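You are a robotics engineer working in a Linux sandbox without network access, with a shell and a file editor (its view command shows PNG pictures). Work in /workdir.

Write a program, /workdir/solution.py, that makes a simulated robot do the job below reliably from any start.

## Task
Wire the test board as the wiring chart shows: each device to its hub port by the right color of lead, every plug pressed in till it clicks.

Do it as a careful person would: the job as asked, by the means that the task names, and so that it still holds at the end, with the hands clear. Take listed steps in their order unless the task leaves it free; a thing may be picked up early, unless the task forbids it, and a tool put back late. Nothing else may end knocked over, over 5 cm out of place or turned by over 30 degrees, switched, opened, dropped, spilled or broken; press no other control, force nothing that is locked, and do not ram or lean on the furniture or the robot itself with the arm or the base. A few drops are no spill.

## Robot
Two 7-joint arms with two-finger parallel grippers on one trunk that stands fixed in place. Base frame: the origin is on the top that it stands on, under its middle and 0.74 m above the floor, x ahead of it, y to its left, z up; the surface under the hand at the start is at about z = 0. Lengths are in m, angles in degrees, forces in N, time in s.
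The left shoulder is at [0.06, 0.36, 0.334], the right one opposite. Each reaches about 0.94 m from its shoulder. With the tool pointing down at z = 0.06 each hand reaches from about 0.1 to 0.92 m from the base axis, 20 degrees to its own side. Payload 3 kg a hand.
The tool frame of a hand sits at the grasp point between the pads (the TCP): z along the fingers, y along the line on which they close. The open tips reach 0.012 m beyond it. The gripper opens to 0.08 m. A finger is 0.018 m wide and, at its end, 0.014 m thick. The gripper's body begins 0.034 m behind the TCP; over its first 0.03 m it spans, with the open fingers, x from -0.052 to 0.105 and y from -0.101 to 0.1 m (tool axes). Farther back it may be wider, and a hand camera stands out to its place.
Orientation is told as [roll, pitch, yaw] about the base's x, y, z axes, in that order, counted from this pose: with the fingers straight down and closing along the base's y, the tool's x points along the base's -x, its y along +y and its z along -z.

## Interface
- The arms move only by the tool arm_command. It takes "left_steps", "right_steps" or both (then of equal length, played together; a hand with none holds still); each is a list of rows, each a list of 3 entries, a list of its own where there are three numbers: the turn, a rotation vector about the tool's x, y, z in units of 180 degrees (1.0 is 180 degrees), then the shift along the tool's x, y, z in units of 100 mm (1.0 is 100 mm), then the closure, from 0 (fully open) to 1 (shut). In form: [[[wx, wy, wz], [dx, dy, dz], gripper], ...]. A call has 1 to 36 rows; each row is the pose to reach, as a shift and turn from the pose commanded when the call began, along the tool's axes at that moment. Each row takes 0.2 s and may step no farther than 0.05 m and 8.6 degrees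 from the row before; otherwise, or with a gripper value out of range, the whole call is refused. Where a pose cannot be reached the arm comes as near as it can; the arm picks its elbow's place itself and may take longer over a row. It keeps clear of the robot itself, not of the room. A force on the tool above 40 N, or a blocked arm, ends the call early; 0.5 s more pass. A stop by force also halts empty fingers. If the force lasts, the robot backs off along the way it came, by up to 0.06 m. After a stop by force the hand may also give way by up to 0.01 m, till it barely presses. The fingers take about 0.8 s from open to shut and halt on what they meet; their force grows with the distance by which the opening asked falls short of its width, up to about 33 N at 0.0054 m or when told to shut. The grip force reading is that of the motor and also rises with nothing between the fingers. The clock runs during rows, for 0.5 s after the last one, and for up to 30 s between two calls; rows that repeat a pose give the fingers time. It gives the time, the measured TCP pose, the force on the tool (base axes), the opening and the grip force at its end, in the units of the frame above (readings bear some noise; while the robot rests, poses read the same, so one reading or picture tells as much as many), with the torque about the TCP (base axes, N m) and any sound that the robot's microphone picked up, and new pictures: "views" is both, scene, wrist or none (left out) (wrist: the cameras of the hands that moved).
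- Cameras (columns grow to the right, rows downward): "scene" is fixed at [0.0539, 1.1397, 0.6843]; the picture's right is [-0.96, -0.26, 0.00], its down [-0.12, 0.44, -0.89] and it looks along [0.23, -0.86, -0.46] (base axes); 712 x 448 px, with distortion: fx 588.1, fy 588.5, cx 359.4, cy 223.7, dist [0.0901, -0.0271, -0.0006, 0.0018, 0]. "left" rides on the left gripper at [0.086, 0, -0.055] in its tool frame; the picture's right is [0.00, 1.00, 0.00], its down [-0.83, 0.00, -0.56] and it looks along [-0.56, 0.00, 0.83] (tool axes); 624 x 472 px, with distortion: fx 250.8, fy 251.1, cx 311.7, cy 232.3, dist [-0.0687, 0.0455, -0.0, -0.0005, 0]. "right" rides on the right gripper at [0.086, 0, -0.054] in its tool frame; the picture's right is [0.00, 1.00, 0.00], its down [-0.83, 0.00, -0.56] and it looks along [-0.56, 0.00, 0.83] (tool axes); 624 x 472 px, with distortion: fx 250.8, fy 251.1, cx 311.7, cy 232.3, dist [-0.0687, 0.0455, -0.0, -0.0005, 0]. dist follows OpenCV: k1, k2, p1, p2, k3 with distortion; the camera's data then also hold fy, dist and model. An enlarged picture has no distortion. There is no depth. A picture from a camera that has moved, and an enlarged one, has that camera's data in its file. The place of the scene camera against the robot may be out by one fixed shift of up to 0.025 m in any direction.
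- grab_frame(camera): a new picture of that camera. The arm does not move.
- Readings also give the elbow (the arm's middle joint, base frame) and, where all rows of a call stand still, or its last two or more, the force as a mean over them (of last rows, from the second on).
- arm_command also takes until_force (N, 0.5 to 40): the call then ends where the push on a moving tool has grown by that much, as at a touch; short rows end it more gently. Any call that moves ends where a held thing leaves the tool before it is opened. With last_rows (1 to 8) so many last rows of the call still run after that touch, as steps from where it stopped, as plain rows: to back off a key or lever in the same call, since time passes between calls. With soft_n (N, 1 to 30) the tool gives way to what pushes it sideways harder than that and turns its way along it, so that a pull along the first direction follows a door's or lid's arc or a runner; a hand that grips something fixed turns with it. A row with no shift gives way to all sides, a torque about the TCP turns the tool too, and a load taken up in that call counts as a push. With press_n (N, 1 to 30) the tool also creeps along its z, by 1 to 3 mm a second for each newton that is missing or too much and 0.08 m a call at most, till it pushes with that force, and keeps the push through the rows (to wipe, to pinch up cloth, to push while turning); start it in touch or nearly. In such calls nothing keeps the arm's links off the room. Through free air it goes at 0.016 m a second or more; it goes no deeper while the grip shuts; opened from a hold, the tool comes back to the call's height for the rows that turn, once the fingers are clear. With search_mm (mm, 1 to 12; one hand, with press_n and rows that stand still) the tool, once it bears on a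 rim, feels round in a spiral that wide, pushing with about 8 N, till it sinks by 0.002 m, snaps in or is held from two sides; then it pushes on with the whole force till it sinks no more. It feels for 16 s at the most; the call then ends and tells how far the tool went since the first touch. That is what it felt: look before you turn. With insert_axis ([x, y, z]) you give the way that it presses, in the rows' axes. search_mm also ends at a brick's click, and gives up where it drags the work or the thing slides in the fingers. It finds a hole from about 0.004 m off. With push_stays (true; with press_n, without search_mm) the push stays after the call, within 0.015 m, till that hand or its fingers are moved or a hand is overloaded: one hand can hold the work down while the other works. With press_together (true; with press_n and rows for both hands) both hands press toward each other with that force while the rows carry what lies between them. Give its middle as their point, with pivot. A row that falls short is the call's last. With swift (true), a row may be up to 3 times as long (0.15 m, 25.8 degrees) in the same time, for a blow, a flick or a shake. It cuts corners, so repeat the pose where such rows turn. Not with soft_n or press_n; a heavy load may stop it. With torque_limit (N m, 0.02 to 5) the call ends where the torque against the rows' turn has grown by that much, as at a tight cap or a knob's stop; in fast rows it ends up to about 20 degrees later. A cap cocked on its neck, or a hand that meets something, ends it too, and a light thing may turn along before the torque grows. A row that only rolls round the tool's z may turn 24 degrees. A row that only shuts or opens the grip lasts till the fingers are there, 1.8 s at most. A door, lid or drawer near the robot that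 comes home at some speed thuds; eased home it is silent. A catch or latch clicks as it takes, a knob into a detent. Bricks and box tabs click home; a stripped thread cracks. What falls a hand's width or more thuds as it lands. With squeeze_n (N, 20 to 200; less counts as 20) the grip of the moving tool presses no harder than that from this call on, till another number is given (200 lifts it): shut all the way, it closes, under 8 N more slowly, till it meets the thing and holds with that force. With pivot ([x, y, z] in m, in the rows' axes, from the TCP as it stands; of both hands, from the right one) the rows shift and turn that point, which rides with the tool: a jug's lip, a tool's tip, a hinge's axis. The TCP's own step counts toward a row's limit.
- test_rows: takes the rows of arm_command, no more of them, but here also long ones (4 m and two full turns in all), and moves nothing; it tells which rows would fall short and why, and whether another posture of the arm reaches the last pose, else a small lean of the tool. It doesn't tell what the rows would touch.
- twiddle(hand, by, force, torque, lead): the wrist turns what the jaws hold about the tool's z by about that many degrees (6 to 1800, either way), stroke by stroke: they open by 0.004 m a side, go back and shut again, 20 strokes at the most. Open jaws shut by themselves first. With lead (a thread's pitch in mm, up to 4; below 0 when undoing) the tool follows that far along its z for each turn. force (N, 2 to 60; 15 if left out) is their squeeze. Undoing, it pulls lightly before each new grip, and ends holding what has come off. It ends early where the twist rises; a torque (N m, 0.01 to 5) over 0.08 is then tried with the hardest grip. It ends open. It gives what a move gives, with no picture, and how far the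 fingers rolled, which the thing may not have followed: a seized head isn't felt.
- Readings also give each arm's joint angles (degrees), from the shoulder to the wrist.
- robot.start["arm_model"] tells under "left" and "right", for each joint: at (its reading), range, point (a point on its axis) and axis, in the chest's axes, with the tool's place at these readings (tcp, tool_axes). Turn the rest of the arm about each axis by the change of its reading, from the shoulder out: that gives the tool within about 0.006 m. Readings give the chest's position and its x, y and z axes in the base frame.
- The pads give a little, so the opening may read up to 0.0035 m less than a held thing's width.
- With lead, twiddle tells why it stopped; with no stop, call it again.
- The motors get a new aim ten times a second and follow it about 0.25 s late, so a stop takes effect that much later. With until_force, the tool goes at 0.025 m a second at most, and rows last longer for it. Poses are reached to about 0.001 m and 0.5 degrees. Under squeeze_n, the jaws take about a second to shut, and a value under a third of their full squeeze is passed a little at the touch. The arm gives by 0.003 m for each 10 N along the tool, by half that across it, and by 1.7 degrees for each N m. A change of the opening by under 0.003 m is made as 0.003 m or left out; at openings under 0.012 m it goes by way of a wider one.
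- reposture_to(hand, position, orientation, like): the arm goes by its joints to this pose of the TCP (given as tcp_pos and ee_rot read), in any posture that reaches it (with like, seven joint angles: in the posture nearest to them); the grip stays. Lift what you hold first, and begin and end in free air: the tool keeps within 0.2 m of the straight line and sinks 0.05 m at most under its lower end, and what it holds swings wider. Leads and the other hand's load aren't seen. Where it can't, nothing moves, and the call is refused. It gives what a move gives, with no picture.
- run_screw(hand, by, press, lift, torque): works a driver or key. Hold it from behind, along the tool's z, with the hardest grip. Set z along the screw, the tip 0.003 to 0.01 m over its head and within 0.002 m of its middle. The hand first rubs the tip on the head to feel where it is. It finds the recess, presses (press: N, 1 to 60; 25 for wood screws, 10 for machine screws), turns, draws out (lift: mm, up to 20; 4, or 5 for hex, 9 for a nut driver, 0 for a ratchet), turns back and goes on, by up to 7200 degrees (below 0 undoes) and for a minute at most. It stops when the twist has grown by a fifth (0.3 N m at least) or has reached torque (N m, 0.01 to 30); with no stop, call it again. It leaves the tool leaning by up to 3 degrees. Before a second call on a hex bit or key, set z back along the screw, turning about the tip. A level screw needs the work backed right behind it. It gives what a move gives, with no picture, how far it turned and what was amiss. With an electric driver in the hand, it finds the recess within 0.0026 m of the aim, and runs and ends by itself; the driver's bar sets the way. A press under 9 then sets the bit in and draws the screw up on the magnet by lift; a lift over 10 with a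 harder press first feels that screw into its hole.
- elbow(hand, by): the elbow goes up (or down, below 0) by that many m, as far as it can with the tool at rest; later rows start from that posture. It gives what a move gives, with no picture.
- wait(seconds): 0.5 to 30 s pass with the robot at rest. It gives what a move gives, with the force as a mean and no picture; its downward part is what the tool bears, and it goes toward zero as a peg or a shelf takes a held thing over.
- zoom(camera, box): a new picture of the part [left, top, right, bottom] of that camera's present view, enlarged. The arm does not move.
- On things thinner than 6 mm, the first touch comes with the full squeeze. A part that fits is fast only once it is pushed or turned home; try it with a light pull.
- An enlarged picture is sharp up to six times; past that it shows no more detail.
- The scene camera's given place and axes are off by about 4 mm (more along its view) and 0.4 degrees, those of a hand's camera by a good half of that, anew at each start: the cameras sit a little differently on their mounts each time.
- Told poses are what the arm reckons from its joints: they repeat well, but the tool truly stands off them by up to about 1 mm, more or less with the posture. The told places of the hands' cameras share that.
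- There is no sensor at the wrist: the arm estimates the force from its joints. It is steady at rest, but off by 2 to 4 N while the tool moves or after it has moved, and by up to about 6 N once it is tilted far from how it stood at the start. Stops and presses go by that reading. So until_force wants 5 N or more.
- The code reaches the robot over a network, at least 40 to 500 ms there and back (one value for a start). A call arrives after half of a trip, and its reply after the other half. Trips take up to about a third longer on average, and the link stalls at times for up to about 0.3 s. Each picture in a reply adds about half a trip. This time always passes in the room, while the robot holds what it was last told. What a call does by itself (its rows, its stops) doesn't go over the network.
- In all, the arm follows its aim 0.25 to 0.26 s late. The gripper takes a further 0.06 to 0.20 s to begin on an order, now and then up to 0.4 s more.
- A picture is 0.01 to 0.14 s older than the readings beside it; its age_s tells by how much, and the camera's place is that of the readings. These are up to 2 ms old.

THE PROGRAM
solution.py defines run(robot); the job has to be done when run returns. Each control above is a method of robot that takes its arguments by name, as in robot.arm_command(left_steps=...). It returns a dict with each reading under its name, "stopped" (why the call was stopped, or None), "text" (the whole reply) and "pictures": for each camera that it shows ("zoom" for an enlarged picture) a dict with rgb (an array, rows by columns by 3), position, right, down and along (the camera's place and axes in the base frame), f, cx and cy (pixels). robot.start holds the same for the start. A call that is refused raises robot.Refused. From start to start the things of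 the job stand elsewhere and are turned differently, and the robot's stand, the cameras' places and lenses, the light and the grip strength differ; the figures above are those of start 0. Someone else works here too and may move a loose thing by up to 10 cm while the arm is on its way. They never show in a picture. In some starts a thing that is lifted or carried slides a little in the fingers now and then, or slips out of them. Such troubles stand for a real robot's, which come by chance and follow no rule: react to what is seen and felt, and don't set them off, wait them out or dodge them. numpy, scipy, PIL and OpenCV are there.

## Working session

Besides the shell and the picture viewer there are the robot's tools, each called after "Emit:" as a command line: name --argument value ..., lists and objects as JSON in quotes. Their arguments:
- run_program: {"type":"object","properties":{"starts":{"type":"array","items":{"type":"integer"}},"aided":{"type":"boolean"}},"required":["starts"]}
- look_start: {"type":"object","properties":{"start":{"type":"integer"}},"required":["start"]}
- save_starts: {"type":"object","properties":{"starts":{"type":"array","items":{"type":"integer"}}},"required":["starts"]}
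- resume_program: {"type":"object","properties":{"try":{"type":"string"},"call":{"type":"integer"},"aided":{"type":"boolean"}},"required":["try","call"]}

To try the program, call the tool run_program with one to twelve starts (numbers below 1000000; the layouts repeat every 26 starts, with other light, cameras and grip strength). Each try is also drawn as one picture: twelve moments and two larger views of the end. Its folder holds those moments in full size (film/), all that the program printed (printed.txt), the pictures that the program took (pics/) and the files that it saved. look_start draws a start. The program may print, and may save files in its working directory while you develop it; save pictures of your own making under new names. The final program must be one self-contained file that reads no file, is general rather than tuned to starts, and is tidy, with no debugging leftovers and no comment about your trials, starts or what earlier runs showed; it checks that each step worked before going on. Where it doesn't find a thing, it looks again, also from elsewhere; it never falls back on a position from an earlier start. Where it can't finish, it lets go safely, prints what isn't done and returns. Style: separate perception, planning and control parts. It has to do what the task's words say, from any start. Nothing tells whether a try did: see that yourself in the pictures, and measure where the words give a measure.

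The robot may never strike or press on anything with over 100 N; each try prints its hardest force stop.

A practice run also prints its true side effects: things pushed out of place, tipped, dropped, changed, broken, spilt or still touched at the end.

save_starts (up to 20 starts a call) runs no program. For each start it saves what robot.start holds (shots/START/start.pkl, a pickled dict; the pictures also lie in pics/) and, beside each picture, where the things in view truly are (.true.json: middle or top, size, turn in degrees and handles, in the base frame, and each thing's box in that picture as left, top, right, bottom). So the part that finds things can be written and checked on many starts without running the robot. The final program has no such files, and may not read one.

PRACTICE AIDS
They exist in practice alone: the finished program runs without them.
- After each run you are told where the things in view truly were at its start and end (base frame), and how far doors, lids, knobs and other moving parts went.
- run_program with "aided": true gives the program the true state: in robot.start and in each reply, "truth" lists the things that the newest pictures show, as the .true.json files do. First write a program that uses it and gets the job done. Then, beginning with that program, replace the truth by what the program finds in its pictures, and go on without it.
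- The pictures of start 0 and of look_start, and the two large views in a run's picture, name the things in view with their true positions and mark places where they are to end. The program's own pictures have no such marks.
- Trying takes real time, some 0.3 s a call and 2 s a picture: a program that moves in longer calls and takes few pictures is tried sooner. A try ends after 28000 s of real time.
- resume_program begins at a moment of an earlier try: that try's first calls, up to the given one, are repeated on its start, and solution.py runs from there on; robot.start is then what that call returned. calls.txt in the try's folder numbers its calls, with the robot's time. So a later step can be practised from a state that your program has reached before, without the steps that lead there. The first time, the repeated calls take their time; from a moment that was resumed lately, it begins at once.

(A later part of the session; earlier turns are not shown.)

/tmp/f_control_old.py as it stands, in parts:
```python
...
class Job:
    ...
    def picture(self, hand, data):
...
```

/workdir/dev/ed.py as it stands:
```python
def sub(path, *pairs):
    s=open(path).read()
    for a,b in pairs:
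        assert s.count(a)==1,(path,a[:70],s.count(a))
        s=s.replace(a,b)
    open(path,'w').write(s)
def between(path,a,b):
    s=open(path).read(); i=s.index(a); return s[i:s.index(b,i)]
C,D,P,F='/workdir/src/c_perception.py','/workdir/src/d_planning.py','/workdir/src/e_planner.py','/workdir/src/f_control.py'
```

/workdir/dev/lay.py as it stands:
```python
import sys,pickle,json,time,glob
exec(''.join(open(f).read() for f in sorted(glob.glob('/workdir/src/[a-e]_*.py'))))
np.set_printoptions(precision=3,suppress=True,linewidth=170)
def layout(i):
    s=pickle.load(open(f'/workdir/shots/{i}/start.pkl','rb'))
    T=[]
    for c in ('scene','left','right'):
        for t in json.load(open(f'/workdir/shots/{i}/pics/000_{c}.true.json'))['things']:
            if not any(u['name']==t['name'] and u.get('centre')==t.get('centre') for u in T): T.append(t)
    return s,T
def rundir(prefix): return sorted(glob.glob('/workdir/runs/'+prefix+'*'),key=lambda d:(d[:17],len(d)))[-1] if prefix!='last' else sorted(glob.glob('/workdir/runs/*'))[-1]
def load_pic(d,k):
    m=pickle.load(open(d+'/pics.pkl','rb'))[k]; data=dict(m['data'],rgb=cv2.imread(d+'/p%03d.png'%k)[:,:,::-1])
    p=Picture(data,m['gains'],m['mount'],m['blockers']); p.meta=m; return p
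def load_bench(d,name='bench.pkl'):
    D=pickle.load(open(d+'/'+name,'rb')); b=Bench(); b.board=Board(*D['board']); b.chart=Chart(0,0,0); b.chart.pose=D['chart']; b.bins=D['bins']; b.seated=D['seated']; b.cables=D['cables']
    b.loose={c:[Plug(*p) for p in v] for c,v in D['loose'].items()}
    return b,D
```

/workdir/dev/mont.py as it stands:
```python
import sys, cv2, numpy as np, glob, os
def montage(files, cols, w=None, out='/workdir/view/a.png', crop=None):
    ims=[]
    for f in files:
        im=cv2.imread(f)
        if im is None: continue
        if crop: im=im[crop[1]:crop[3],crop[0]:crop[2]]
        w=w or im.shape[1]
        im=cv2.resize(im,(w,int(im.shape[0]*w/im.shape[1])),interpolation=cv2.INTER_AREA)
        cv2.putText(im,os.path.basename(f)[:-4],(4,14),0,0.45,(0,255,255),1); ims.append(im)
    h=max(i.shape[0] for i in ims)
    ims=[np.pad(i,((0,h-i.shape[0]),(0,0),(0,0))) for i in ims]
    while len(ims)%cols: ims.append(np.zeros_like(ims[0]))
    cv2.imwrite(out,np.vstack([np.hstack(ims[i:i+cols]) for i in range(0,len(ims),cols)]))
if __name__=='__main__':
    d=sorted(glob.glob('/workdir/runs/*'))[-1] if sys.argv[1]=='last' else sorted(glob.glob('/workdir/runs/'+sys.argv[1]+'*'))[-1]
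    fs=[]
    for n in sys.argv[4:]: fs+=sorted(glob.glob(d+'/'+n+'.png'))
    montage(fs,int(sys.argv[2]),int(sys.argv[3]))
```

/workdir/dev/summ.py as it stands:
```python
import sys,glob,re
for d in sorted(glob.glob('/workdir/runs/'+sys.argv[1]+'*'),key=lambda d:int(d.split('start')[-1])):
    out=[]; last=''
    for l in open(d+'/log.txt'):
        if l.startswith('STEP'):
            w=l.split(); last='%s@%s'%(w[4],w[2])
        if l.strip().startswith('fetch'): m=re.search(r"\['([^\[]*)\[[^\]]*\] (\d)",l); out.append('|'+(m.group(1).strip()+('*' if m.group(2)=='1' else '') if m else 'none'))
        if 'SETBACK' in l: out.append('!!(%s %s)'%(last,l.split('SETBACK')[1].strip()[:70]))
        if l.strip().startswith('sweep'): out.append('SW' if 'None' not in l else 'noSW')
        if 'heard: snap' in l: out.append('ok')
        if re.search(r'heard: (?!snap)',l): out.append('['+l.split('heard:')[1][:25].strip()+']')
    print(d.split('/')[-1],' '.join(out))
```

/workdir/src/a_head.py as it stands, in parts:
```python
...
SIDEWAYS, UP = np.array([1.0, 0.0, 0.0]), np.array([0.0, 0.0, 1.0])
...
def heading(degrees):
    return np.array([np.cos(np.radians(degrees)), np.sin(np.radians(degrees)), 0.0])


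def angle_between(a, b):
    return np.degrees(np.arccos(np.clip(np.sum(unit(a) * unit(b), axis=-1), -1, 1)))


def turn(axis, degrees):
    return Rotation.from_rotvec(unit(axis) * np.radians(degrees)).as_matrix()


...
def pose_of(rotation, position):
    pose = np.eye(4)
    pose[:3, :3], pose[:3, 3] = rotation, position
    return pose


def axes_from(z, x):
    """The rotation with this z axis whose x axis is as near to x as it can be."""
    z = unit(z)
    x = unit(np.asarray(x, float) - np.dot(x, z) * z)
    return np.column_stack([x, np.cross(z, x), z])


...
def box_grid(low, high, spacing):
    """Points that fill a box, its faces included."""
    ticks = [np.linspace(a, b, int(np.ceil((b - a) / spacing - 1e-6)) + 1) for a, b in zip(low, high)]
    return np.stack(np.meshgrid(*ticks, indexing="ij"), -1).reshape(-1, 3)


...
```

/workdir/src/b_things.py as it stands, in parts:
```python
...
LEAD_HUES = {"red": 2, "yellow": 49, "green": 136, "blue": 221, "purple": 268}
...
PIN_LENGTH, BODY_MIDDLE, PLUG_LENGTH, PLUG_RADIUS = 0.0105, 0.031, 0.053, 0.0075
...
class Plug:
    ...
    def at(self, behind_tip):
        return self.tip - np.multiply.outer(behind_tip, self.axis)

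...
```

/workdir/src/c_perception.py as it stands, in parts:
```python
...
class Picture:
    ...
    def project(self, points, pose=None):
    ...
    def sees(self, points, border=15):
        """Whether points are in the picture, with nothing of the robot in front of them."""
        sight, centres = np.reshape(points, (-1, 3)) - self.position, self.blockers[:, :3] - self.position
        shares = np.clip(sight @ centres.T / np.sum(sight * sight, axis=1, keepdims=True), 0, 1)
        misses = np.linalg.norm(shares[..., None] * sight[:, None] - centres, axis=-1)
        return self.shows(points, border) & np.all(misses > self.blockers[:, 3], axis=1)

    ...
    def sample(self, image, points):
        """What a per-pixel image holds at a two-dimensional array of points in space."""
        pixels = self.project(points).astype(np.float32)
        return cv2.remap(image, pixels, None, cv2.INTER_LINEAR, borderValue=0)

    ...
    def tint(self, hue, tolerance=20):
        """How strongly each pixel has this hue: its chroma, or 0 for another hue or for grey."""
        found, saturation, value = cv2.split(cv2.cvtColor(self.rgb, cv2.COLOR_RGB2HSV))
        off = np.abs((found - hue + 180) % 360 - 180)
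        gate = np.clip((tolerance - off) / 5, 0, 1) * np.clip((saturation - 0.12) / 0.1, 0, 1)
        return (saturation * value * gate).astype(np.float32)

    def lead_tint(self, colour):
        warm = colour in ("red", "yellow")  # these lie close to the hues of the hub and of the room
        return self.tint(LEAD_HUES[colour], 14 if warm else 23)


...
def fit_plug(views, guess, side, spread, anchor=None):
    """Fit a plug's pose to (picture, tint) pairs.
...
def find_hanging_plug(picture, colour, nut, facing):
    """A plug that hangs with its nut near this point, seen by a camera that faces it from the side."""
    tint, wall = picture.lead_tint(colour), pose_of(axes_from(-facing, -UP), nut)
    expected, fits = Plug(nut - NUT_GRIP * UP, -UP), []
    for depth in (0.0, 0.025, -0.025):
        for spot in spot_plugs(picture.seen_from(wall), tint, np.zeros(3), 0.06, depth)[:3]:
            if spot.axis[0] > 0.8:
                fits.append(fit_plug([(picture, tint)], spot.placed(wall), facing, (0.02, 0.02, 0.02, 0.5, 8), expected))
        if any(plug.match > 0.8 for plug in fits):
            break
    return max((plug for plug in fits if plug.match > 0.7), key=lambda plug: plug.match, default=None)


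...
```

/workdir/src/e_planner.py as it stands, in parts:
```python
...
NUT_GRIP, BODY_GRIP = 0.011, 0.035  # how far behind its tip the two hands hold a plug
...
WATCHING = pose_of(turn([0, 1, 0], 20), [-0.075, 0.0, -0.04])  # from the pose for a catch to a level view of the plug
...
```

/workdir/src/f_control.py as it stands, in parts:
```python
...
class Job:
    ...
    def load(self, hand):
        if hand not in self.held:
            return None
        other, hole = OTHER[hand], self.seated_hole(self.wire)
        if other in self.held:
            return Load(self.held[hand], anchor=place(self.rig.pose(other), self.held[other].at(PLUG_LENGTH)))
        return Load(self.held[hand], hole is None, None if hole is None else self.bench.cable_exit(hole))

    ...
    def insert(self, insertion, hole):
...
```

View /workdir/view/a.png

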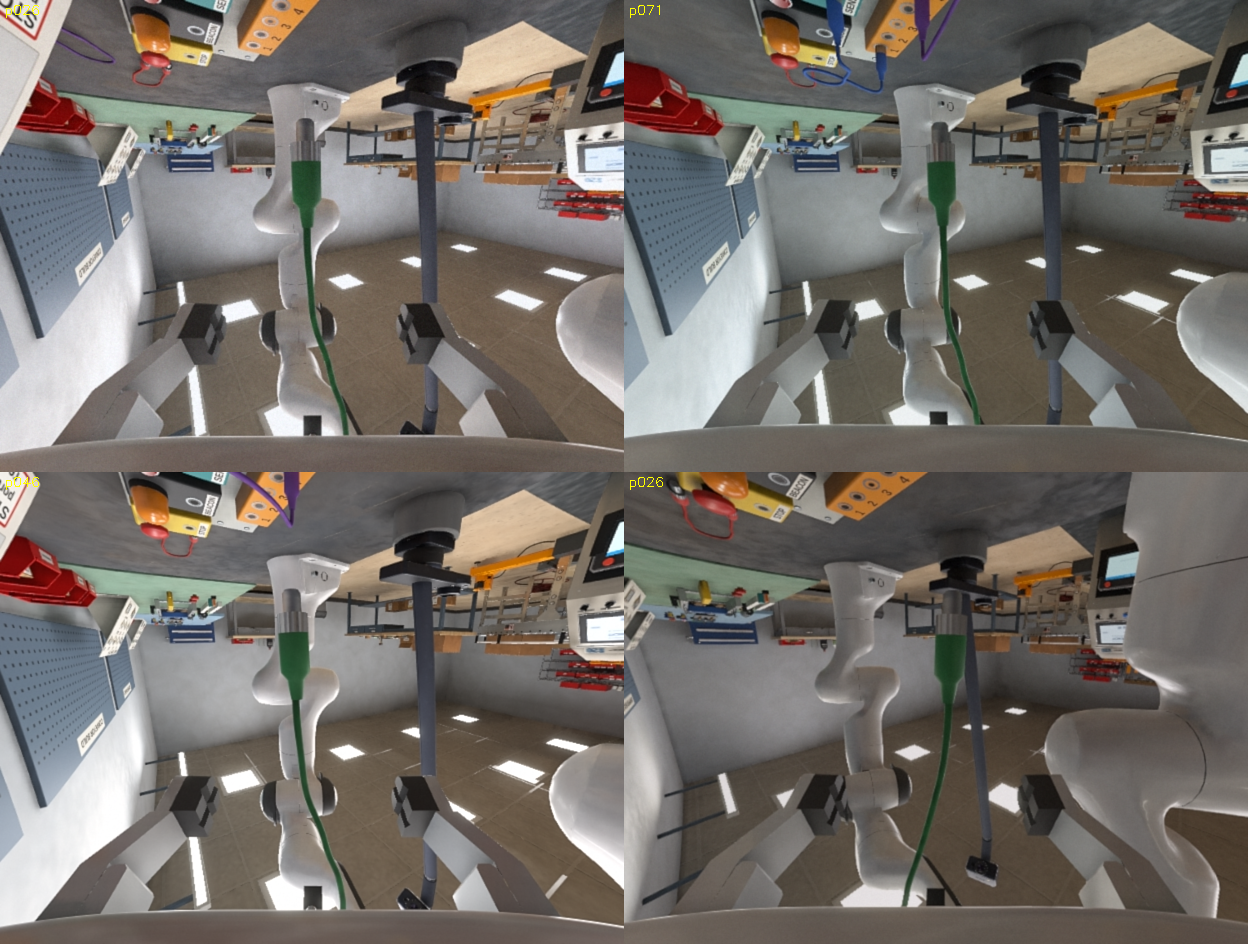

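```bash
cd /workdir && cat > /tmp/h0.py <<'EOF'
exec(open('/workdir/dev/lay.py').read())
import re
items=[]
for d in sorted(glob.glob('/workdir/runs/032_*')):
    PP=pickle.load(open(d+'/pics.pkl','rb')); col=None; last=None
    for l in open(d+'/log.txt'):
        if l.startswith('STEP'): col=l.split()[4]; last=None; n=0
        m=re.match(r'\s+pic (\d+) (\w+)',l)
        if m:
            k=int(m.group(1)); M=PP[k]
            pose=M['pose']@np.linalg.inv(WATCHING)
            if pose[2,0]<-0.995:
                ts=[t for t in M['truth'] if t['name']==col+' plug']
                if ts:
                    t=min(ts,key=lambda t:np.linalg.norm(t['centre']-pose[:3,3]))
                    n+=1
                    if n in (1,3): items.append((d,k,col,pose,np.array(t['centre']),t['tilt']))
pickle.dump(items,open('/tmp/hang.pkl','wb')); print(len(items))
from collections import defaultdict
R=defaultdict(list); cnt=defaultdict(int)
for d,k,col,pose,c,tilt in items:
    cnt[d,col]+=1
    if cnt[d,col]>3: continue
    p=load_pic(d,k); v=np.median(p.sample(p.lead_tint(col),(c+box_grid([-.003,-.003,0],[.003,.003,.01],.002))[None]))
    R[col].append(int(v))
for c in R: print(c,sorted(R[c]))
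EOF
python3 /tmp/h0.py
```

```text
388
green [33, 34, 34, 34, 34, 34, 34, 35, 35, 36, 36, 36, 36, 37, 37, 38, 38, 38, 38, 38, 39, 39, 39, 39, 39, 40, 40, 40, 41, 42, 42, 47]
blue [47, 48, 49, 58, 58, 58, 59, 59, 59, 59, 59, 59, 60, 60, 61, 62, 63, 63, 64, 64, 65, 68, 68, 73]
yellow [66, 69, 76, 78, 79, 82, 82, 83, 84, 87, 88, 88, 89, 89, 89, 91, 91, 94, 95, 103, 108]
red [46, 50, 55, 55, 56, 57, 57, 57, 59, 59, 60, 61, 61, 62, 67, 68, 69, 70, 70, 74, 74, 79, 82, 83, 85]
purple [35, 38, 40, 40, 40, 41, 41, 42, 42, 42, 43, 43, 43, 44, 44, 44, 45, 46, 46, 46, 46, 47, 47, 48, 49]
```

```bash
cd /workdir && cat > /tmp/h1.py <<'EOF'
exec(open('/workdir/dev/lay.py').read())
from collections import defaultdict
R=defaultdict(list)
for d in sorted(glob.glob('/workdir/runs/032_*')+glob.glob('/workdir/runs/028_*')):
    PP=pickle.load(open(d+'/pics.pkl','rb'))
    for k in (9,10):
        p=load_pic(d,k)
        for t in PP[k]['truth']:
            if t['name'].endswith(' plug') and p.sees(t['centre'],40)[0] and t['tilt']>80:
                col=t['name'].split()[0]; ax=heading(t['yaw']+90)
                v=max(np.median(p.sample(p.lead_tint(col),(np.array(t['centre'])+s*0.004*ax+box_grid([-.003,-.003,0],[.003,.003,.001],.002))[None])) for s in (-1,1))
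                R[col].append(v)
for c in R: print(c,len(R[c]),np.percentile(R[c],[0,2,5,20,50,100]))
EOF
python3 /tmp/h1.py
cat > /tmp/e2.py <<'EOF'
exec(open('/workdir/dev/ed.py').read())
sub(C,('''    tint, wall = picture.lead_tint(colour), pose_of(axes_from(-facing, -UP), nut)
''','''    tint = 2 * picture.lead_tint(colour)  # a plug's side gets about half the light that its top does
    wall = pose_of(axes_from(-facing, -UP), nut)
'''))
EOF
python3 /tmp/e2.py
cat > /tmp/h2.py <<'EOF'
exec(open('/workdir/dev/lay.py').read())
from collections import defaultdict
items=pickle.load(open('/tmp/hang.pkl','rb')); R=defaultdict(list); cnt=defaultdict(int)
for d,k,col,pose,c,tilt in items:
    cnt[d,col]+=1
    if cnt[d,col]>4: continue
    p=load_pic(d,k); plug=find_hanging_plug(p,col,pose[:3,3],pose[:3,2])
    off=(c-0.0155*UP-pose[:3,3])@pose[:3,:3]*1000
    if plug is None: print('none',d[-7:],k,col,off.round(0),tilt); continue
    e=(plug.at(0.0265)-c)@pose[:3,:3]*1000; R[col].append(np.r_[e,plug.match,off])
    if np.abs(e).max()>7: print('off',d[-7:],k,col,e.round(1),round(plug.match,2),off.round(0),tilt)
for c in R: A=np.array(R[c]); print(c,len(A),'mean',A.mean(0).round(2),'sd',A.std(0).round(2),'minmatch',A[:,3].min().round(2))
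EOF
python3 /tmp/h2.py
```

```text
yellow 50 [105.316 106.43  118.58  143.74  158.126 182.322]
blue 61 [ 70.935  74.413  81.207  94.19  104.584 120.474]
purple 86 [ 0.    53.397 62.17  69.71  75.792 94.828]
red 62 [ 83.587  88.672 102.562 107.953 117.912 143.376]
green 49 [50.777 51.185 56.67  62.042 65.648 81.712]
off start12 235 blue [-1.4  3.3 -7.8] 0.9 [ 3. -0. -1.] 2
off start12 275 yellow [-0.5 -5.  -7.5] 0.91 [ 0.  5. 16.] 5
off start12 320 purple [  0.8   1.1 -11.4] 0.94 [ 2. -5. 12.] 21
off start16 303 yellow [-0.5  0.5 -7.7] 0.92 [-2. 14. 13.] 8
off start18 285 yellow [ -0.3  -0.9 -14.1] 0.92 [-2. 11. -1.] 8
off start18 287 yellow [-0.9 -0.3 16.5] 0.83 [ -5.  -3. -49.] 5
off start20 56 yellow [-0.8  1.9 -7.8] 0.91 [-2. 11.  8.] 4
off start20 72 red [-1.2 -5.4 -7.7] 0.88 [ 5. -4. 13.] 5
off start21 251 yellow [-0.2 -2.8 -8.7] 0.84 [-1. 12.  6.] 5
off start21 253 yellow [-0.5 -2.5 -8.7] 0.87 [-1. 15.  5.] 6
off start23 246 red [ 0.1 -1.9 -9. ] 0.93 [-1.  7. 10.] 29
off start23 248 red [ 0.8 -2.2 -7.5] 0.92 [-2.  2.  4.] 27
green 40 mean [-0.07  0.21 -0.16  0.95 -0.53 -4.52  3.9 ] sd [0.4  1.08 1.17 0.01 0.9  7.66 3.97] minmatch 0.93
blue 24 mean [-0.84 -0.14 -3.22  0.92  3.39  0.44  4.14] sd [0.45 1.8  1.49 0.04 0.95 9.22 3.71] minmatch 0.8
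yellow 22 mean [-0.51 -0.83 -5.26  0.91 -0.99  4.77  3.28] sd [ 0.4   1.67  5.29  0.03  1.29  8.18 12.93] minmatch 0.83
red 26 mean [-0.61 -0.64 -3.86  0.94  4.17 -2.42  4.91] sd [0.65 1.39 2.43 0.02 1.99 6.6  6.03] minmatch 0.88
purple 26 mean [-0.06 -0.09 -2.75  0.95  4.5   1.57  6.56] sd [0.59 1.27 2.33 0.   1.74 7.75 5.2 ] minmatch 0.94
```

```bash
cd /workdir && cat > /tmp/e2.py <<'EOF'
exec(open('/workdir/dev/ed.py').read())
sub(C,('''        warm = colour in ("red", "yellow")  # these lie close to the hues of the hub and of the room
        return self.tint(LEAD_HUES[colour], 14 if warm else 23)''','''        warm = colour in ("red", "yellow")  # these lie close to the hues of the hub and of the room
        dark = colour in ("green", "purple")
        return self.tint(LEAD_HUES[colour], 14 if warm else 23) * (1.3 if dark else 1.0)'''))
EOF
python3 /tmp/e2.py
python3 - <<'EOF'
import sys; sys.path.insert(0,'dev')
from mont import montage
montage(['runs/032_start23/p246.png','runs/032_start12/p320.png','runs/032_start18/p287.png','runs/032_start23/p250.png'],2,624)
EOF
grep -n -B30 -m1 "force on the tool passed" runs/032_start23/log.txt | cut -c1-220 | grep -v "^[0-9]*-    pic" | tail -24
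```

```text
649-    hanging red m0.93 tip [ 9.4 10.4  0.5] axis [0.984 0.179 0.001] err [ 6.2 -6.9 -0.2] tilt 29/10.3
651-    hanging red m0.94 tip [9.1 0.1 6.2] axis [0.975 0.221 0.001] err [ 3.1 -7.2 -1.1] tilt 28/12.8
653-    hanging red m0.92 tip [ 9.   5.2 -3.3] axis [0.983 0.184 0.001] err [ 5.7 -5.4 -0.8] tilt 27/10.6
655-    hanging red m0.94 tip [ 9.  -3.6  6.2] axis [0.975 0.222 0.001] err [ 3.3 -5.3 -1. ] tilt 28/12.8
657-    hanging red m0.93 tip [ 9.7 18.9  7.5] axis [0.983 0.182 0.001] err [ 4.3 -8.  -0.5] tilt 30/10.5
659-    hanging red m0.94 tip [ 9.3 18.  -1.2] axis [0.986 0.168 0.001] err [ 5.1 -5.2 -0. ] tilt 29/9.7
661-    hanging red m0.91 tip [ 9.8 12.8 13.3] axis [0.977 0.213 0.001] err [ 3.4 -9.5 -0.7] tilt 31/12.3
663-    hanging red m0.94 tip [ 9.  13.4 -6.7] axis [0.986 0.17  0.001] err [ 6.  -5.7 -0.7] tilt 27/9.8
665-    hanging red m0.91 tip [ 9.7 11.7 14.5] axis [0.975 0.223 0.001] err [ 3.  -8.8 -0.7] tilt 31/12.9
667-    hanging red m0.93 tip [ 9.8 19.1 10.7] axis [0.982 0.188 0.001] err [ 4.8 -7.2 -0.6] tilt 31/10.8
668-842 t1389 arm r [0.3123, -0.1645, 0.1902] [0, 13, 2, 151, 62, 97, -166] F [-0.1, 1.8, 1.3] gap 0.0744   
669-843 t1391 arm r [0.3123, -0.1646, 0.1902] [0, 13, 2, 151, 62, 97, -166] F [0.0, 1.7, 1.4] gap 0.0134   
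670-844 t1392 rep l [0.2749, -0.0775, 0.3931] [65, -12, -1, 122, 0, 71, 4] F [-0.5, -0.6, 1.1] gap 0.0141   
671-845 t1393 rep l [0.2614, -0.0544, 0.3068] [64, -12, 0, 136, 0, 58, 4] F [-0.7, -1.2, -0.8] gap 0.0141   
672-846 t1394 rep l [0.2615, -0.0544, 0.2216] [63, -5, 1, 142, 0, 45, 4] F [-0.4, 0.0, 1.6] gap 0.0141   
673-847 t1396 rep l [0.2617, -0.055, 0.1195] [62, 9, 2, 144, -1, 29, 4] F [-1.5, -1.2, 0.8] gap 0.0141   
674-848 t1397 arm l [0.2601, -0.0526, 0.0914] [62, 13, 2, 144, -1, 25, 5] F [-0.9, -0.8, -0.2] gap 0.0141   
676-    held left red m0.94 tip [-1.3  0.9 34.2] axis [-0.029  0.002  1.   ] err [ 0.9 -0.4 -1.3] tilt 5/0.4
677-    cable 0 None
678:851 t1400 arm l [0.2594, -0.0522, 0.0821] [62, 15, 2, 144, -1, 23, 5] F [-1.1, -1.0, 2.5] gap 0.0143  stopped in row 2 (left hand): the force on the tool passed i stops so far: 1, the hardest at 40 N stopped in row 2
```

View /workdir/view/a.png

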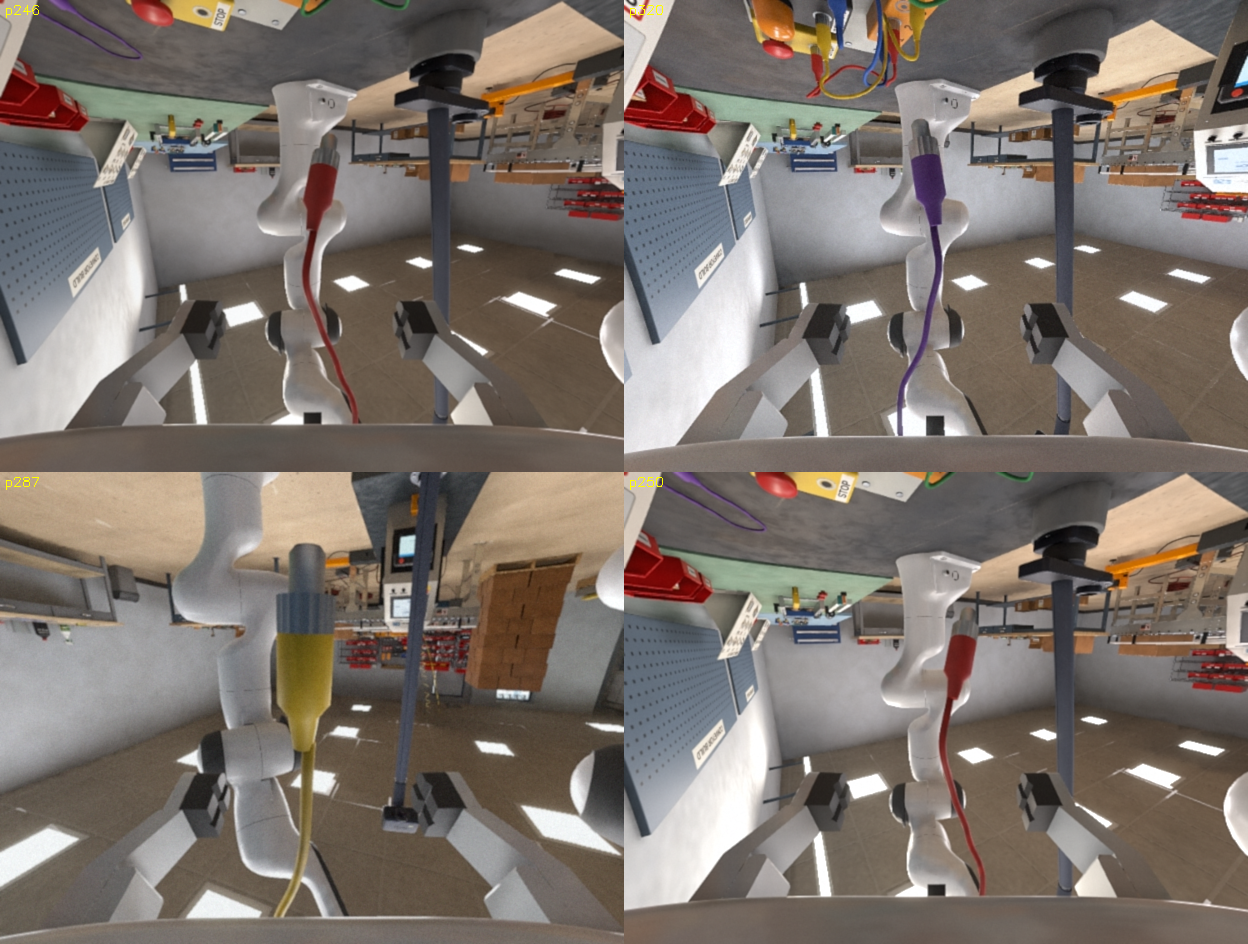

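```bash
cd /workdir && cat > /tmp/h3.py <<'EOF'
exec(open('/workdir/dev/lay.py').read())
from collections import defaultdict
items=pickle.load(open('/tmp/hang.pkl','rb')); R=defaultdict(list); cnt=defaultdict(int)
for d,k,col,pose,c,tilt in items:
    key=(d,col,tilt>12); cnt[key]+=1
    if cnt[key]>(6 if tilt>12 else 2): continue
    p=load_pic(d,k); plug=find_hanging_plug(p,col,pose[:3,3],pose[:3,2])
    if plug is None: print('none',d[-7:],k,col); continue
    tint=p.lead_tint(col); exp=Plug(pose[:3,3]-NUT_GRIP*UP,-UP)
    free=plug
    for _ in range(2): free=fit_plug([(p,tint)],free,pose[:3,2],(0.02,0.02,0.02,15,15),exp)
    e=(plug.at(0.0265)-c)@pose[:3,:3]*1000; f=(free.at(0.0265)-c)@pose[:3,:3]*1000
    t=np.degrees(np.arcsin(free.axis@pose[:3,2])); 
    R[col,tilt>12].append([e[2],f[2],t,angle_between(free.axis,-UP)-tilt,free.match-plug.match])
    if tilt>12: print(d[-7:],k,col,'tilt',tilt,'est %.0f toward %.0f'%(angle_between(free.axis,-UP),t),e.round(1),f.round(1),'%.3f %.3f'%(plug.match,free.match))
for c in R: A=np.array(R[c]); print(c,len(A),'mean',A.mean(0).round(3),'sd',A.std(0).round(3))
EOF
python3 /tmp/h3.py
```

```text
start12 318 purple tilt 15 est 8 toward 4 [1.3 3.3 0.7] [1.1 3.5 1.9] 0.936 0.937
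start12 320 purple tilt 21 est 9 toward 2 [  0.8   1.1 -11.4] [  0.7   1.1 -10.8] 0.945 0.944
start12 328 purple tilt 17 est 9 toward 3 [ 1.1 -2.2 -3.8] [ 1.  -2.1 -2.8] 0.948 0.948
start12 330 purple tilt 18 est 8 toward 3 [ 0.3  1.5 -5.2] [ 0.1  1.5 -4.3] 0.944 0.945
start12 338 purple tilt 18 est 10 toward 3 [ 1.1 -1.3 -4.6] [ 0.9 -1.3 -3.6] 0.952 0.952
start12 340 purple tilt 18 est 10 toward 3 [ 1.1 -1.4 -4.7] [ 0.9 -1.3 -3.7] 0.952 0.952
start15 97 green tilt 45 est 36 toward 9 [ 3.   0.7 -5.4] [ 1.8  0.4 -1.2] 0.906 0.929
start15 99 green tilt 45 est 35 toward 9 [ 3.   0.6 -5.1] [ 1.9  0.3 -1. ] 0.906 0.926
start15 107 green tilt 45 est 35 toward 9 [ 3.   0.5 -5.3] [ 1.7  0.2 -0.4] 0.896 0.918
start15 109 green tilt 45 est 35 toward 9 [ 2.9  0.8 -5.6] [ 1.7  0.6 -1. ] 0.895 0.916
start15 117 green tilt 45 est 35 toward 5 [ 2.6  0.5 -6.7] [ 1.8  0.2 -4. ] 0.936 0.942
start15 119 green tilt 45 est 35 toward 6 [ 2.6  0.5 -6.9] [ 1.7  0.2 -3.9] 0.933 0.940
start16 52 green tilt 41 est 21 toward 10 [ 3.7  0.5 -7.2] [ 2.7  0.1 -3.4] 0.917 0.935
start16 54 green tilt 42 est 24 toward 11 [ 3.1 -0.3 -8. ] [ 2.  -0.8 -3.8] 0.913 0.935
start16 62 green tilt 43 est 24 toward 9 [ 3.3  0.8 -7.2] [ 2.4  0.4 -3.4] 0.918 0.932
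start16 64 green tilt 43 est 24 toward 9 [ 3.3  0.8 -7.2] [ 2.5  0.3 -3.4] 0.918 0.931
start16 72 green tilt 44 est 31 toward 8 [ 3.   0.7 -8.6] [ 2.   0.3 -4.8] 0.924 0.936
start16 74 green tilt 43 est 30 toward 8 [ 3.8  1.4 -8.4] [ 2.8  1.1 -4.8] 0.928 0.940
start23 52 green tilt 43 est 33 toward 11 [ 1.9  1.  -7.7] [ 0.4  0.3 -2. ] 0.902 0.929
start23 54 green tilt 44 est 34 toward 11 [ 1.7  1.1 -8.3] [ 0.4  0.7 -3.7] 0.902 0.930
start23 62 green tilt 44 est 34 toward 11 [ 1.8  1.3 -6.6] [ 0.3  0.7 -1.4] 0.901 0.929
start23 64 green tilt 44 est 34 toward 11 [ 1.9  1.4 -6.7] [ 0.4  0.8 -1.9] 0.901 0.929
start23 72 green tilt 44 est 33 toward 7 [  2.5   3.3 -11.3] [ 1.5  2.9 -7.8] 0.928 0.938
start23 74 green tilt 43 est 32 toward 7 [ 2.   1.8 -9.9] [ 0.9  1.4 -6.2] 0.935 0.945
start23 246 red tilt 29 est 11 toward 4 [ 0.1 -1.9 -9. ] [-0.1 -1.9 -7.5] 0.934 0.938
start23 248 red tilt 27 est 12 toward 4 [ 0.8 -2.2 -7.5] [ 0.5 -2.2 -5.8] 0.923 0.928
start23 257 red tilt 39 est 11 toward 4 [  1.3  -0.4 -15.5] [  0.9  -0.3 -13.6] 0.806 0.806
start23 259 red tilt 38 est 11 toward 4 [  2.2  -0.1 -14.9] [  1.8  -0.1 -13.1] 0.823 0.823
start23 274 red tilt 38 est 6 toward 5 [ 1.5 -1.6 -7.8] [ 1.1 -1.4 -5.5] 0.928 0.932
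start23 276 red tilt 38 est 6 toward 5 [ 1.5 -1.5 -7.7] [ 1.1 -1.3 -5.4] 0.928 0.932
('green', False) 24 mean [-0.071 -1.576 -3.554  0.695  0.004] sd [1.216 1.355 1.395 1.993 0.003]
('blue', False) 24 mean [-3.218 -5.498 -5.068  2.631  0.006] sd [1.493 1.957 2.083 1.848 0.004]
('yellow', False) 20 mean [-5.305 -7.408 -3.522 -0.045  0.007] sd [5.55  2.33  1.962 2.539 0.018]
('red', False) 24 mean [-3.496 -4.958 -4.386  1.447  0.007] sd [2.152 2.474 2.128 2.588 0.005]
('purple', True) 6 mean [-4.838 -3.884  2.77  -8.713  0.001] sd [3.512 3.719 0.57  1.709 0.001]
('purple', False) 22 mean [-2.357 -3.94  -4.188  1.028  0.006] sd [1.437 1.545 1.27  1.577 0.003]
('green', True) 18 mean [ -7.339  -3.23    9.016 -12.43    0.018] sd [1.563 1.895 1.715 3.806 0.007]
('red', True) 6 mean [-10.39   -8.495   4.552 -25.433   0.003] sd [3.415 3.497 0.597 6.708 0.002]
```

```bash
cd /workdir && cat > /tmp/h4.py <<'EOF'
exec(open('/workdir/dev/lay.py').read())
items=pickle.load(open('/tmp/hang.pkl','rb')); ims=[]
for d,k,col,pose,c,tilt in items:
    if (d[-2:],k) not in (('23',246),('23',274),('12',320),('15',97),('16',52),('12',17),('23',257),('20',56)): continue
    p=load_pic(d,k); plug=find_hanging_plug(p,col,pose[:3,3],pose[:3,2]); tint=p.lead_tint(col); out=[]
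    for t in (-40,-25,-12,0,12,25,40):
        ax=turn(pose[:3,1],-t)@plug.axis; g=Plug(plug.middle+BODY_MIDDLE*ax,ax)
        f=fit_plug([(p,tint)],g,pose[:3,2],(0.02,0.02,0.02,0.5,15))
        out.append('%.0f:%.3f(%.0f)'%(np.degrees(np.arcsin(f.axis@pose[:3,2])),f.match,((f.at(0.0265)-c)@pose[:3,2])*1000))
    print(d[-7:],k,col,tilt,*out)
    q=p.project(c).astype(int); im=np.clip(p.rgb*1.5,0,255).astype(np.uint8)[max(q[1]-80,0):,q[0]-50:q[0]+50][:160]
    ims.append(cv2.resize(im,(200,320),interpolation=cv2.INTER_CUBIC))
cv2.imwrite('view/a.png',np.hstack(ims)[:,:,::-1])
EOF
python3 /tmp/h4.py; grep -n "STEP\|SETBACK" runs/032_start23/log.txt | cut -c1-150 | sed -n '1,12p;58,82p'
```

```text
start12 320 purple 21 -39:0.699(-27) -24:0.838(-21) -12:0.911(-16) 0:0.945(-11) 12:0.945(-8) 25:0.946(-7) 40:0.938(-9)
start15 97 green 45 -32:0.686(-20) -20:0.795(-14) -10:0.867(-10) 0:0.910(-5) 10:0.928(-1) 21:0.941(2) 33:0.946(3)
start16 52 green 41 -37:0.601(-20) -23:0.777(-17) -11:0.865(-12) 0:0.918(-7) 11:0.935(-3) 24:0.946(1) 37:0.955(1)
start20 56 yellow 4 -40:0.719(-26) -25:0.853(-20) -12:0.908(-13) -0:0.914(-8) 12:0.887(-5) 25:0.874(-4) 40:0.872(-5)
start23 246 red 29 -39:0.673(-25) -24:0.821(-20) -12:0.897(-15) 0:0.934(-9) 12:0.942(-5) 25:0.952(-4) 39:0.950(-5)
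start23 257 red 39 -39:0.656(-39) -24:0.758(-33) -12:0.788(-24) 0:0.806(-16) 12:0.815(-9) 25:0.852(-6) 39:0.868(-7)
start23 274 red 38 -39:0.648(-25) -25:0.812(-20) -12:0.894(-14) 0:0.928(-8) 12:0.929(-3) 25:0.947(-1) 40:0.957(-3)
40:STEP call 44 t66 None {} {}
58:STEP call 61 t100 green {'right': (array([11.6, -0.2,  7.8]), array([1.  , 0.  , 0.05]))} {}
76:STEP call 80 t130 green {'left': (array([ 0.7, -0.5, 35.3]), array([-0.03,  0.  ,  1.  ]))} {}
93:    SETBACK the hanging green plug is not to be seen
95:STEP call 108 t177 green {'left': (array([ 0.7, -0.5, 35.3]), array([-0.03,  0.  ,  1.  ]))} {}
109:    SETBACK the hanging green plug is not to be seen
111:STEP call 133 t218 green {'left': (array([ 0.7, -0.5, 35.3]), array([-0.03,  0.  ,  1.  ]))} {}
137:STEP call 168 t276 green {'right': (array([11.,  0.,  3.]), array([1., 0., 0.]))} {}
158:STEP call 190 t312 green {'left': (array([-1.5, -0.1, 36.3]), array([-0.06,  0.  ,  1.  ]))} {}
175:    SETBACK the hanging green plug is not to be seen
177:STEP call 218 t359 green {'left': (array([-1.5, -0.1, 36.3]), array([-0.06,  0.  ,  1.  ]))} {}
191:    SETBACK the hanging green plug is not to be seen
797:    SETBACK the right hand cannot catch the hanging red plug
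798:STEP call 973 t1637 red {'left': (array([-1. , -0.2, 34.4]), array([-0.05,  0.  ,  1.  ]))} {}
833:    SETBACK the right hand cannot catch the hanging red plug
834:STEP call 1010 t1716 red {'left': (array([-1. , -0.2, 34.4]), array([-0.05,  0.  ,  1.  ]))} {}
871:    SETBACK the right hand cannot catch the hanging red plug
873:STEP call 1050 t1800 red {'left': (array([-1. , -0.2, 34.4]), array([-0.05,  0.  ,  1.  ]))} {}
891:STEP call 1069 t1828 red {'right': (array([10.6, -0.3,  2.5]), array([ 1.  , -0.  , -0.02]))} {}
908:STEP call 1087 t1858 red {'left': (array([-0.3, -0.2, 33.9]), array([-0.05,  0.  ,  1.  ]))} {}
946:    SETBACK the right hand cannot catch the hanging red plug
947:STEP call 1127 t1944 red {'left': (array([-0.3, -0.2, 33.9]), array([-0.05,  0.  ,  1.  ]))} {}
982:    SETBACK the right hand cannot catch the hanging red plug
983:STEP call 1164 t2024 red {'left': (array([-0.3, -0.2, 33.9]), array([-0.05,  0.  ,  1.  ]))} {}
1020:    SETBACK the right hand cannot catch the hanging red plug
1022:STEP call 1204 t2108 red {'left': (array([-0.3, -0.2, 33.9]), array([-0.05,  0.  ,  1.  ]))} {}
1040:STEP call 1223 t2137 red {'right': (array([11.2, -0.3,  2.5]), array([ 1.  ,  0.  , -0.06]))} {}
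1057:STEP call 1241 t2164 red {'left': (array([ 0.3, -0.3, 34.6]), array([-0.03,  0.  ,  1.  ]))} {}
1095:    SETBACK the right hand cannot catch the hanging red plug
1096:STEP call 1281 t2250 red {'left': (array([ 0.3, -0.3, 34.6]), array([-0.03,  0.  ,  1.  ]))} {}
1132:    SETBACK the right hand cannot catch the hanging red plug
1133:STEP call 1319 t2329 red {'left': (array([ 0.3, -0.3, 34.6]), array([-0.03,  0.  ,  1.  ]))} {}
1170:    SETBACK the right hand cannot catch the hanging red plug
1172:STEP call 1359 t2412 red {'left': (array([ 0.3, -0.3, 34.6]), array([-0.03,  0.  ,  1.  ]))} {}
1190:STEP call 1378 t2441 red {'right': (array([11.5, -0.1,  1.3]), array([ 0.99,  0.  , -0.14]))} {}
1207:STEP call 1396 t2469 red {'left': (array([-0.3, -0.3, 35.2]), array([-0.02,  0.  ,  1.  ]))} {}
1245:    SETBACK the right hand cannot catch the hanging red plug
```

View /workdir/view/a.png

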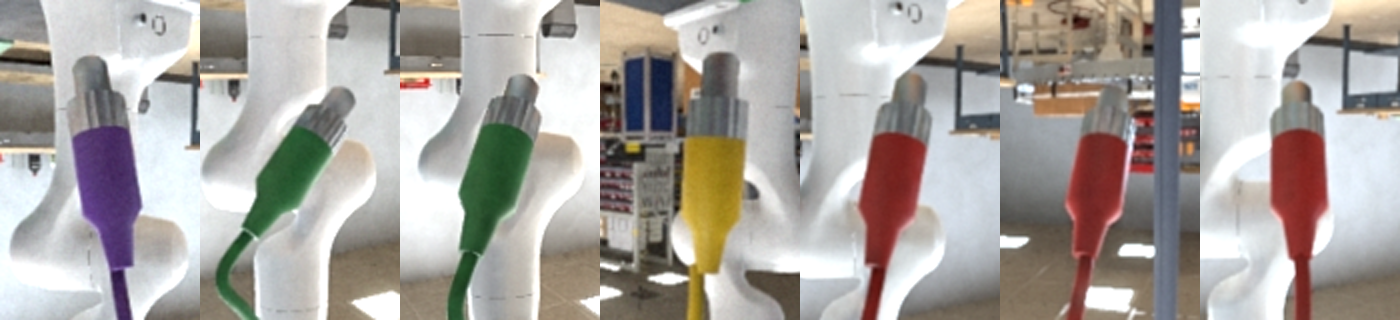

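```bash
cd /workdir && awk '/STEP call/{n++} /fetch.*red/{if(!s){s=NR}} s&&NR>=s-1&&NR<s+52' runs/032_start23/log.txt | grep -v "^    pic" | cut -c1-190 | head -48
```

```text
    fetch ['1.6 green right [0.172 0.096] 0', '4.3 red right [0.312 0.226] 0', '4.3 red right [0.362 0.231] 0', '4.4 blue right [ 0.45  -0.367] 0']
45 t80 rep l [0.2825, 0.5587, 0.5563] [-42, -42, 0, 123, 0, 100, -40] F [-1.0, -0.3, -0.5] gap 0.0361   
46 t81 rep l [0.2733, 0.5885, 0.5698] [-45, -40, -2, 120, -1, 100, -44] F [-0.4, 0.2, -0.2] gap 0.0361   
47 t84 rep r [0.3103, -0.2748, 0.3657] [8, -55, 12, 158, 3, 79, -40] F [-1.5, -1.3, 0.4] gap 0.0359   
48 t86 rep r [0.2248, -0.0042, 0.1877] [40, -13, 27, 156, 4, 37, -44] F [-1.0, -1.3, 1.7] gap 0.0359   
49 t87 rep r [0.1834, 0.0794, 0.1334] [42, 7, 31, 146, -8, 28, -44] F [0.3, -0.4, 1.5] gap 0.0359   
52 t90 arm r [0.1851, 0.0792, 0.0582] [48, 20, 22, 144, -24, 19, -33] F [-1.9, -0.8, 0.5] gap 0.0359   
    near green m0.88 tip [191.8  70.7   6.8] axis [ 0.574 -0.815 -0.078] err [0.6 0.3 0.9] tilt 90/85.6
55 t93 arm r [0.1855, 0.0804, 0.0334] [51, 25, 18, 142, -28, 16, -30] F [-1.3, -0.8, 1.4] gap 0.0359   
56 t95 arm r [0.1851, 0.0796, 0.0147] [53, 28, 16, 141, -31, 14, -28] F [-0.7, -0.5, 1.1] gap 0.0359 {'until_force': 9}  
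57 t96 arm r [0.1852, 0.0796, 0.0147] [52, 28, 16, 141, -30, 14, -29] F [-1.0, -0.3, 0.5] gap 0.0139   
58 t98 arm r [0.1858, 0.0791, 0.0251] [52, 26, 17, 142, -30, 15, -29] F [-1.2, -0.6, -1.0] gap 0.0139   
59 t99 arm r [0.1852, 0.0799, 0.0842] [44, 16, 27, 145, -20, 22, -37] F [-1.2, 0.6, 0.2] gap 0.0139   
    held right green m0.77 tip [11.6 -0.2  7.8] axis [0.999 0.003 0.047] err [1.  0.2 0.6] tilt 91/87.4
STEP call 61 t100 green {'right': (array([11.6, -0.2,  7.8]), array([1.  , 0.  , 0.05]))} {}
62 t104 rep r [0.259, 0.0798, 0.2621] [41, -6, 26, 136, -3, 50, -54] F [-2.5, 0.5, -1.3] gap 0.0136   
63 t106 rep r [0.2295, 0.0796, 0.3827] [43, -17, 25, 127, 4, 68, -58] F [-1.3, 1.0, -1.4] gap 0.0136   
64 t107 rep r [0.1853, 0.0801, 0.41] [44, -21, 27, 126, 10, 73, -59] F [0.5, 0.2, -0.5] gap 0.0136   
65 t109 rep r [0.3198, 0.0599, 0.4797] [57, -32, 1, 144, 12, 26, -16] F [-2.6, 1.1, -0.2] gap 0.0136   
66 t112 rep l [0.3281, 0.2542, 0.5484] [-2, -47, 0, 132, 32, 100, 48] F [0.1, 1.0, 0.4] gap 0.0361   
67 t114 rep l [0.3498, 0.1237, 0.5411] [15, -34, 0, 128, 44, 94, 80] F [-0.2, -0.7, 0.5] gap 0.0361   
    held right green m0.78 tip [12.1 -0.4  5.7] axis [ 1.    -0.    -0.028] err [-0.5 -0.6  0.1] tilt 49/49.2
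72 t120 arm l [0.3436, 0.1101, 0.5198] [16, -35, 1, 133, 49, 91, 78] F [0.6, -2.7, 1.5] gap 0.0361   
73 t123 arm l [0.3297, 0.0803, 0.4908] [17, -36, 4, 138, 52, 85, 78] F [2.2, 1.1, 1.6] gap 0.0361 {'until_force': 10}  
74 t124 arm l [0.3294, 0.0799, 0.4901] [18, -36, 4, 138, 52, 85, 78] F [1.0, 1.5, 2.3] gap 0.0141   
75 t126 arm r [0.3202, 0.0603, 0.4799] [57, -32, 0, 144, 12, 26, -16] F [-2.1, 0.6, 0.8] gap 0.0356   
76 t128 arm r [0.2974, 0.0114, 0.5387] [56, -43, 0, 143, 10, 38, -15] F [-1.8, 1.7, 0.7] gap 0.0356   
    held left green m0.89 tip [ 0.7 -0.5 35.3] axis [-0.034  0.002  0.999] err [-0.6 -1.   1.1] tilt 49/47.3
STEP call 80 t130 green {'left': (array([ 0.7, -0.5, 35.3]), array([-0.03,  0.  ,  1.  ]))} {}
81 t133 arm r [0.2974, 0.0115, 0.5386] [56, -43, 0, 143, 10, 38, -15] F [-1.7, 1.7, 0.7] gap 0.0737   
82 t136 rep r [0.3411, -0.4194, 0.5613] [-14, -53, 0, 132, 3, 89, -32] F [1.2, 0.4, 0.4] gap 0.0737   
83 t138 rep r [0.2731, -0.5881, 0.5698] [-45, -40, -1, 120, -1, 100, -44] F [-1.0, -0.4, 0.1] gap 0.0737   
84 t140 rep l [0.3283, -0.1144, 0.4721] [50, -3, 3, 103, 22, 83, 47] F [-1.0, -0.7, -1.1] gap 0.0139   
85 t142 rep l [0.3269, -0.2462, 0.4598] [63, 22, 4, 69, 0, 91, 22] F [-0.2, 0.7, -1.6] gap 0.0139   
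86 t146 rep r [0.3823, -0.3014, 0.2634] [-34, 5, 23, 134, 32, 105, -156] F [-0.1, -0.7, 1.6] gap 0.0737   
```

```bash
cd /workdir && python3 dev/summ.py 032 | sed 's/!!([a-z]*@[0-9]* the hanging [a-z]* plug is not to be seen)/H/g; s/!!([a-z]*@[0-9]* the right hand cannot catch the hanging red plug)/C/g;s/|none !!([^)]*)/N/g' | cut -c1-420
```

```text
032_start12 |0.6 green right H H H H H H H H H H H H H H H H H |2.7 blue left ok !!(blue@824 the blue plug does not click in) !!(blue@858 the blue plug does not click in) !!(blue@924 the blue plug does not click in) SW ok |4.5 yellow left SW ok ok |5.3 red left ok ok |8.4 purple left* |8.4 purple left* |2.3 purple right H H H H H H H H H H H H H !!(purple@1863 the right hand cannot catch the hanging purple plug) H H
032_start13 |0.9 green right ok ok |4.6 blue left ok ok |4.2 yellow left ok ok |4.8 purple right ok ok |6.6 red left ok ok
032_start14 |0.9 green right ok ok |0.9 purple right SW ok ok |2.6 blue left ok ok |4.2 yellow left ok ok |3.5 red left ok ok
032_start15 |2.6 blue left ok ok |3.0 purple right ok ok |3.5 green right H H H H H H H H H H H H H H H H H |5.0 yellow left SW ok ok |6.2 red left ok ok
032_start16 |1.2 green right H H H H H H H H H H H H H H H H H |1.1 purple right ok ok |3.0 blue left ok ok |7.5 red right ok ok |6.9 yellow left SW ok ok
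032_start17 |3.3 purple right ok ok |5.1 green right H ok ok |5.7 blue left ok ok |4.7 yellow left ok ok |7.2 red left ok ok
032_start18 |1.3 green right H H H H H H H H H H H H H H H H H [thud] |1.3 purple right ok ok |6.4 blue left ok ok |10.7 red right ok ok |10.2 yellow left* ok ok
032_start19 |0.6 green right ok ok |1.5 purple right ok ok |2.6 blue left ok ok |4.6 yellow left SW ok ok |5.1 red left ok ok
032_start20 |1.1 green right ok ok |2.9 blue left ok ok |3.2 yellow left SW ok ok |4.2 red left ok ok |5.4 purple right ok ok
032_start21 |0.9 green right H H H H H H H H H H H H H H H H H |3.0 blue left ok ok |4.0 yellow left SW ok ok |3.8 red left ok ok |5.9 purple right ok ok
032_start23 |1.6 green right H H H H H H H H H H H H H H H H H |4.3 red right !!(red@783 the left hand fell short of its aim: None) !!(red@814 the left hand fell short of its aim: stopped in row 2 (left hand): the) C C C C C C C C C C C C C C C |4.4 blue right ok ok |8.3 purple right ok ok N N N N N N N N N N
032_start24 |1.1 green right H H H ok ok |1.5 purple right ok ok |5.7 red right ok ok |6.2 blue right ok ok N N N N N N N N N N
```

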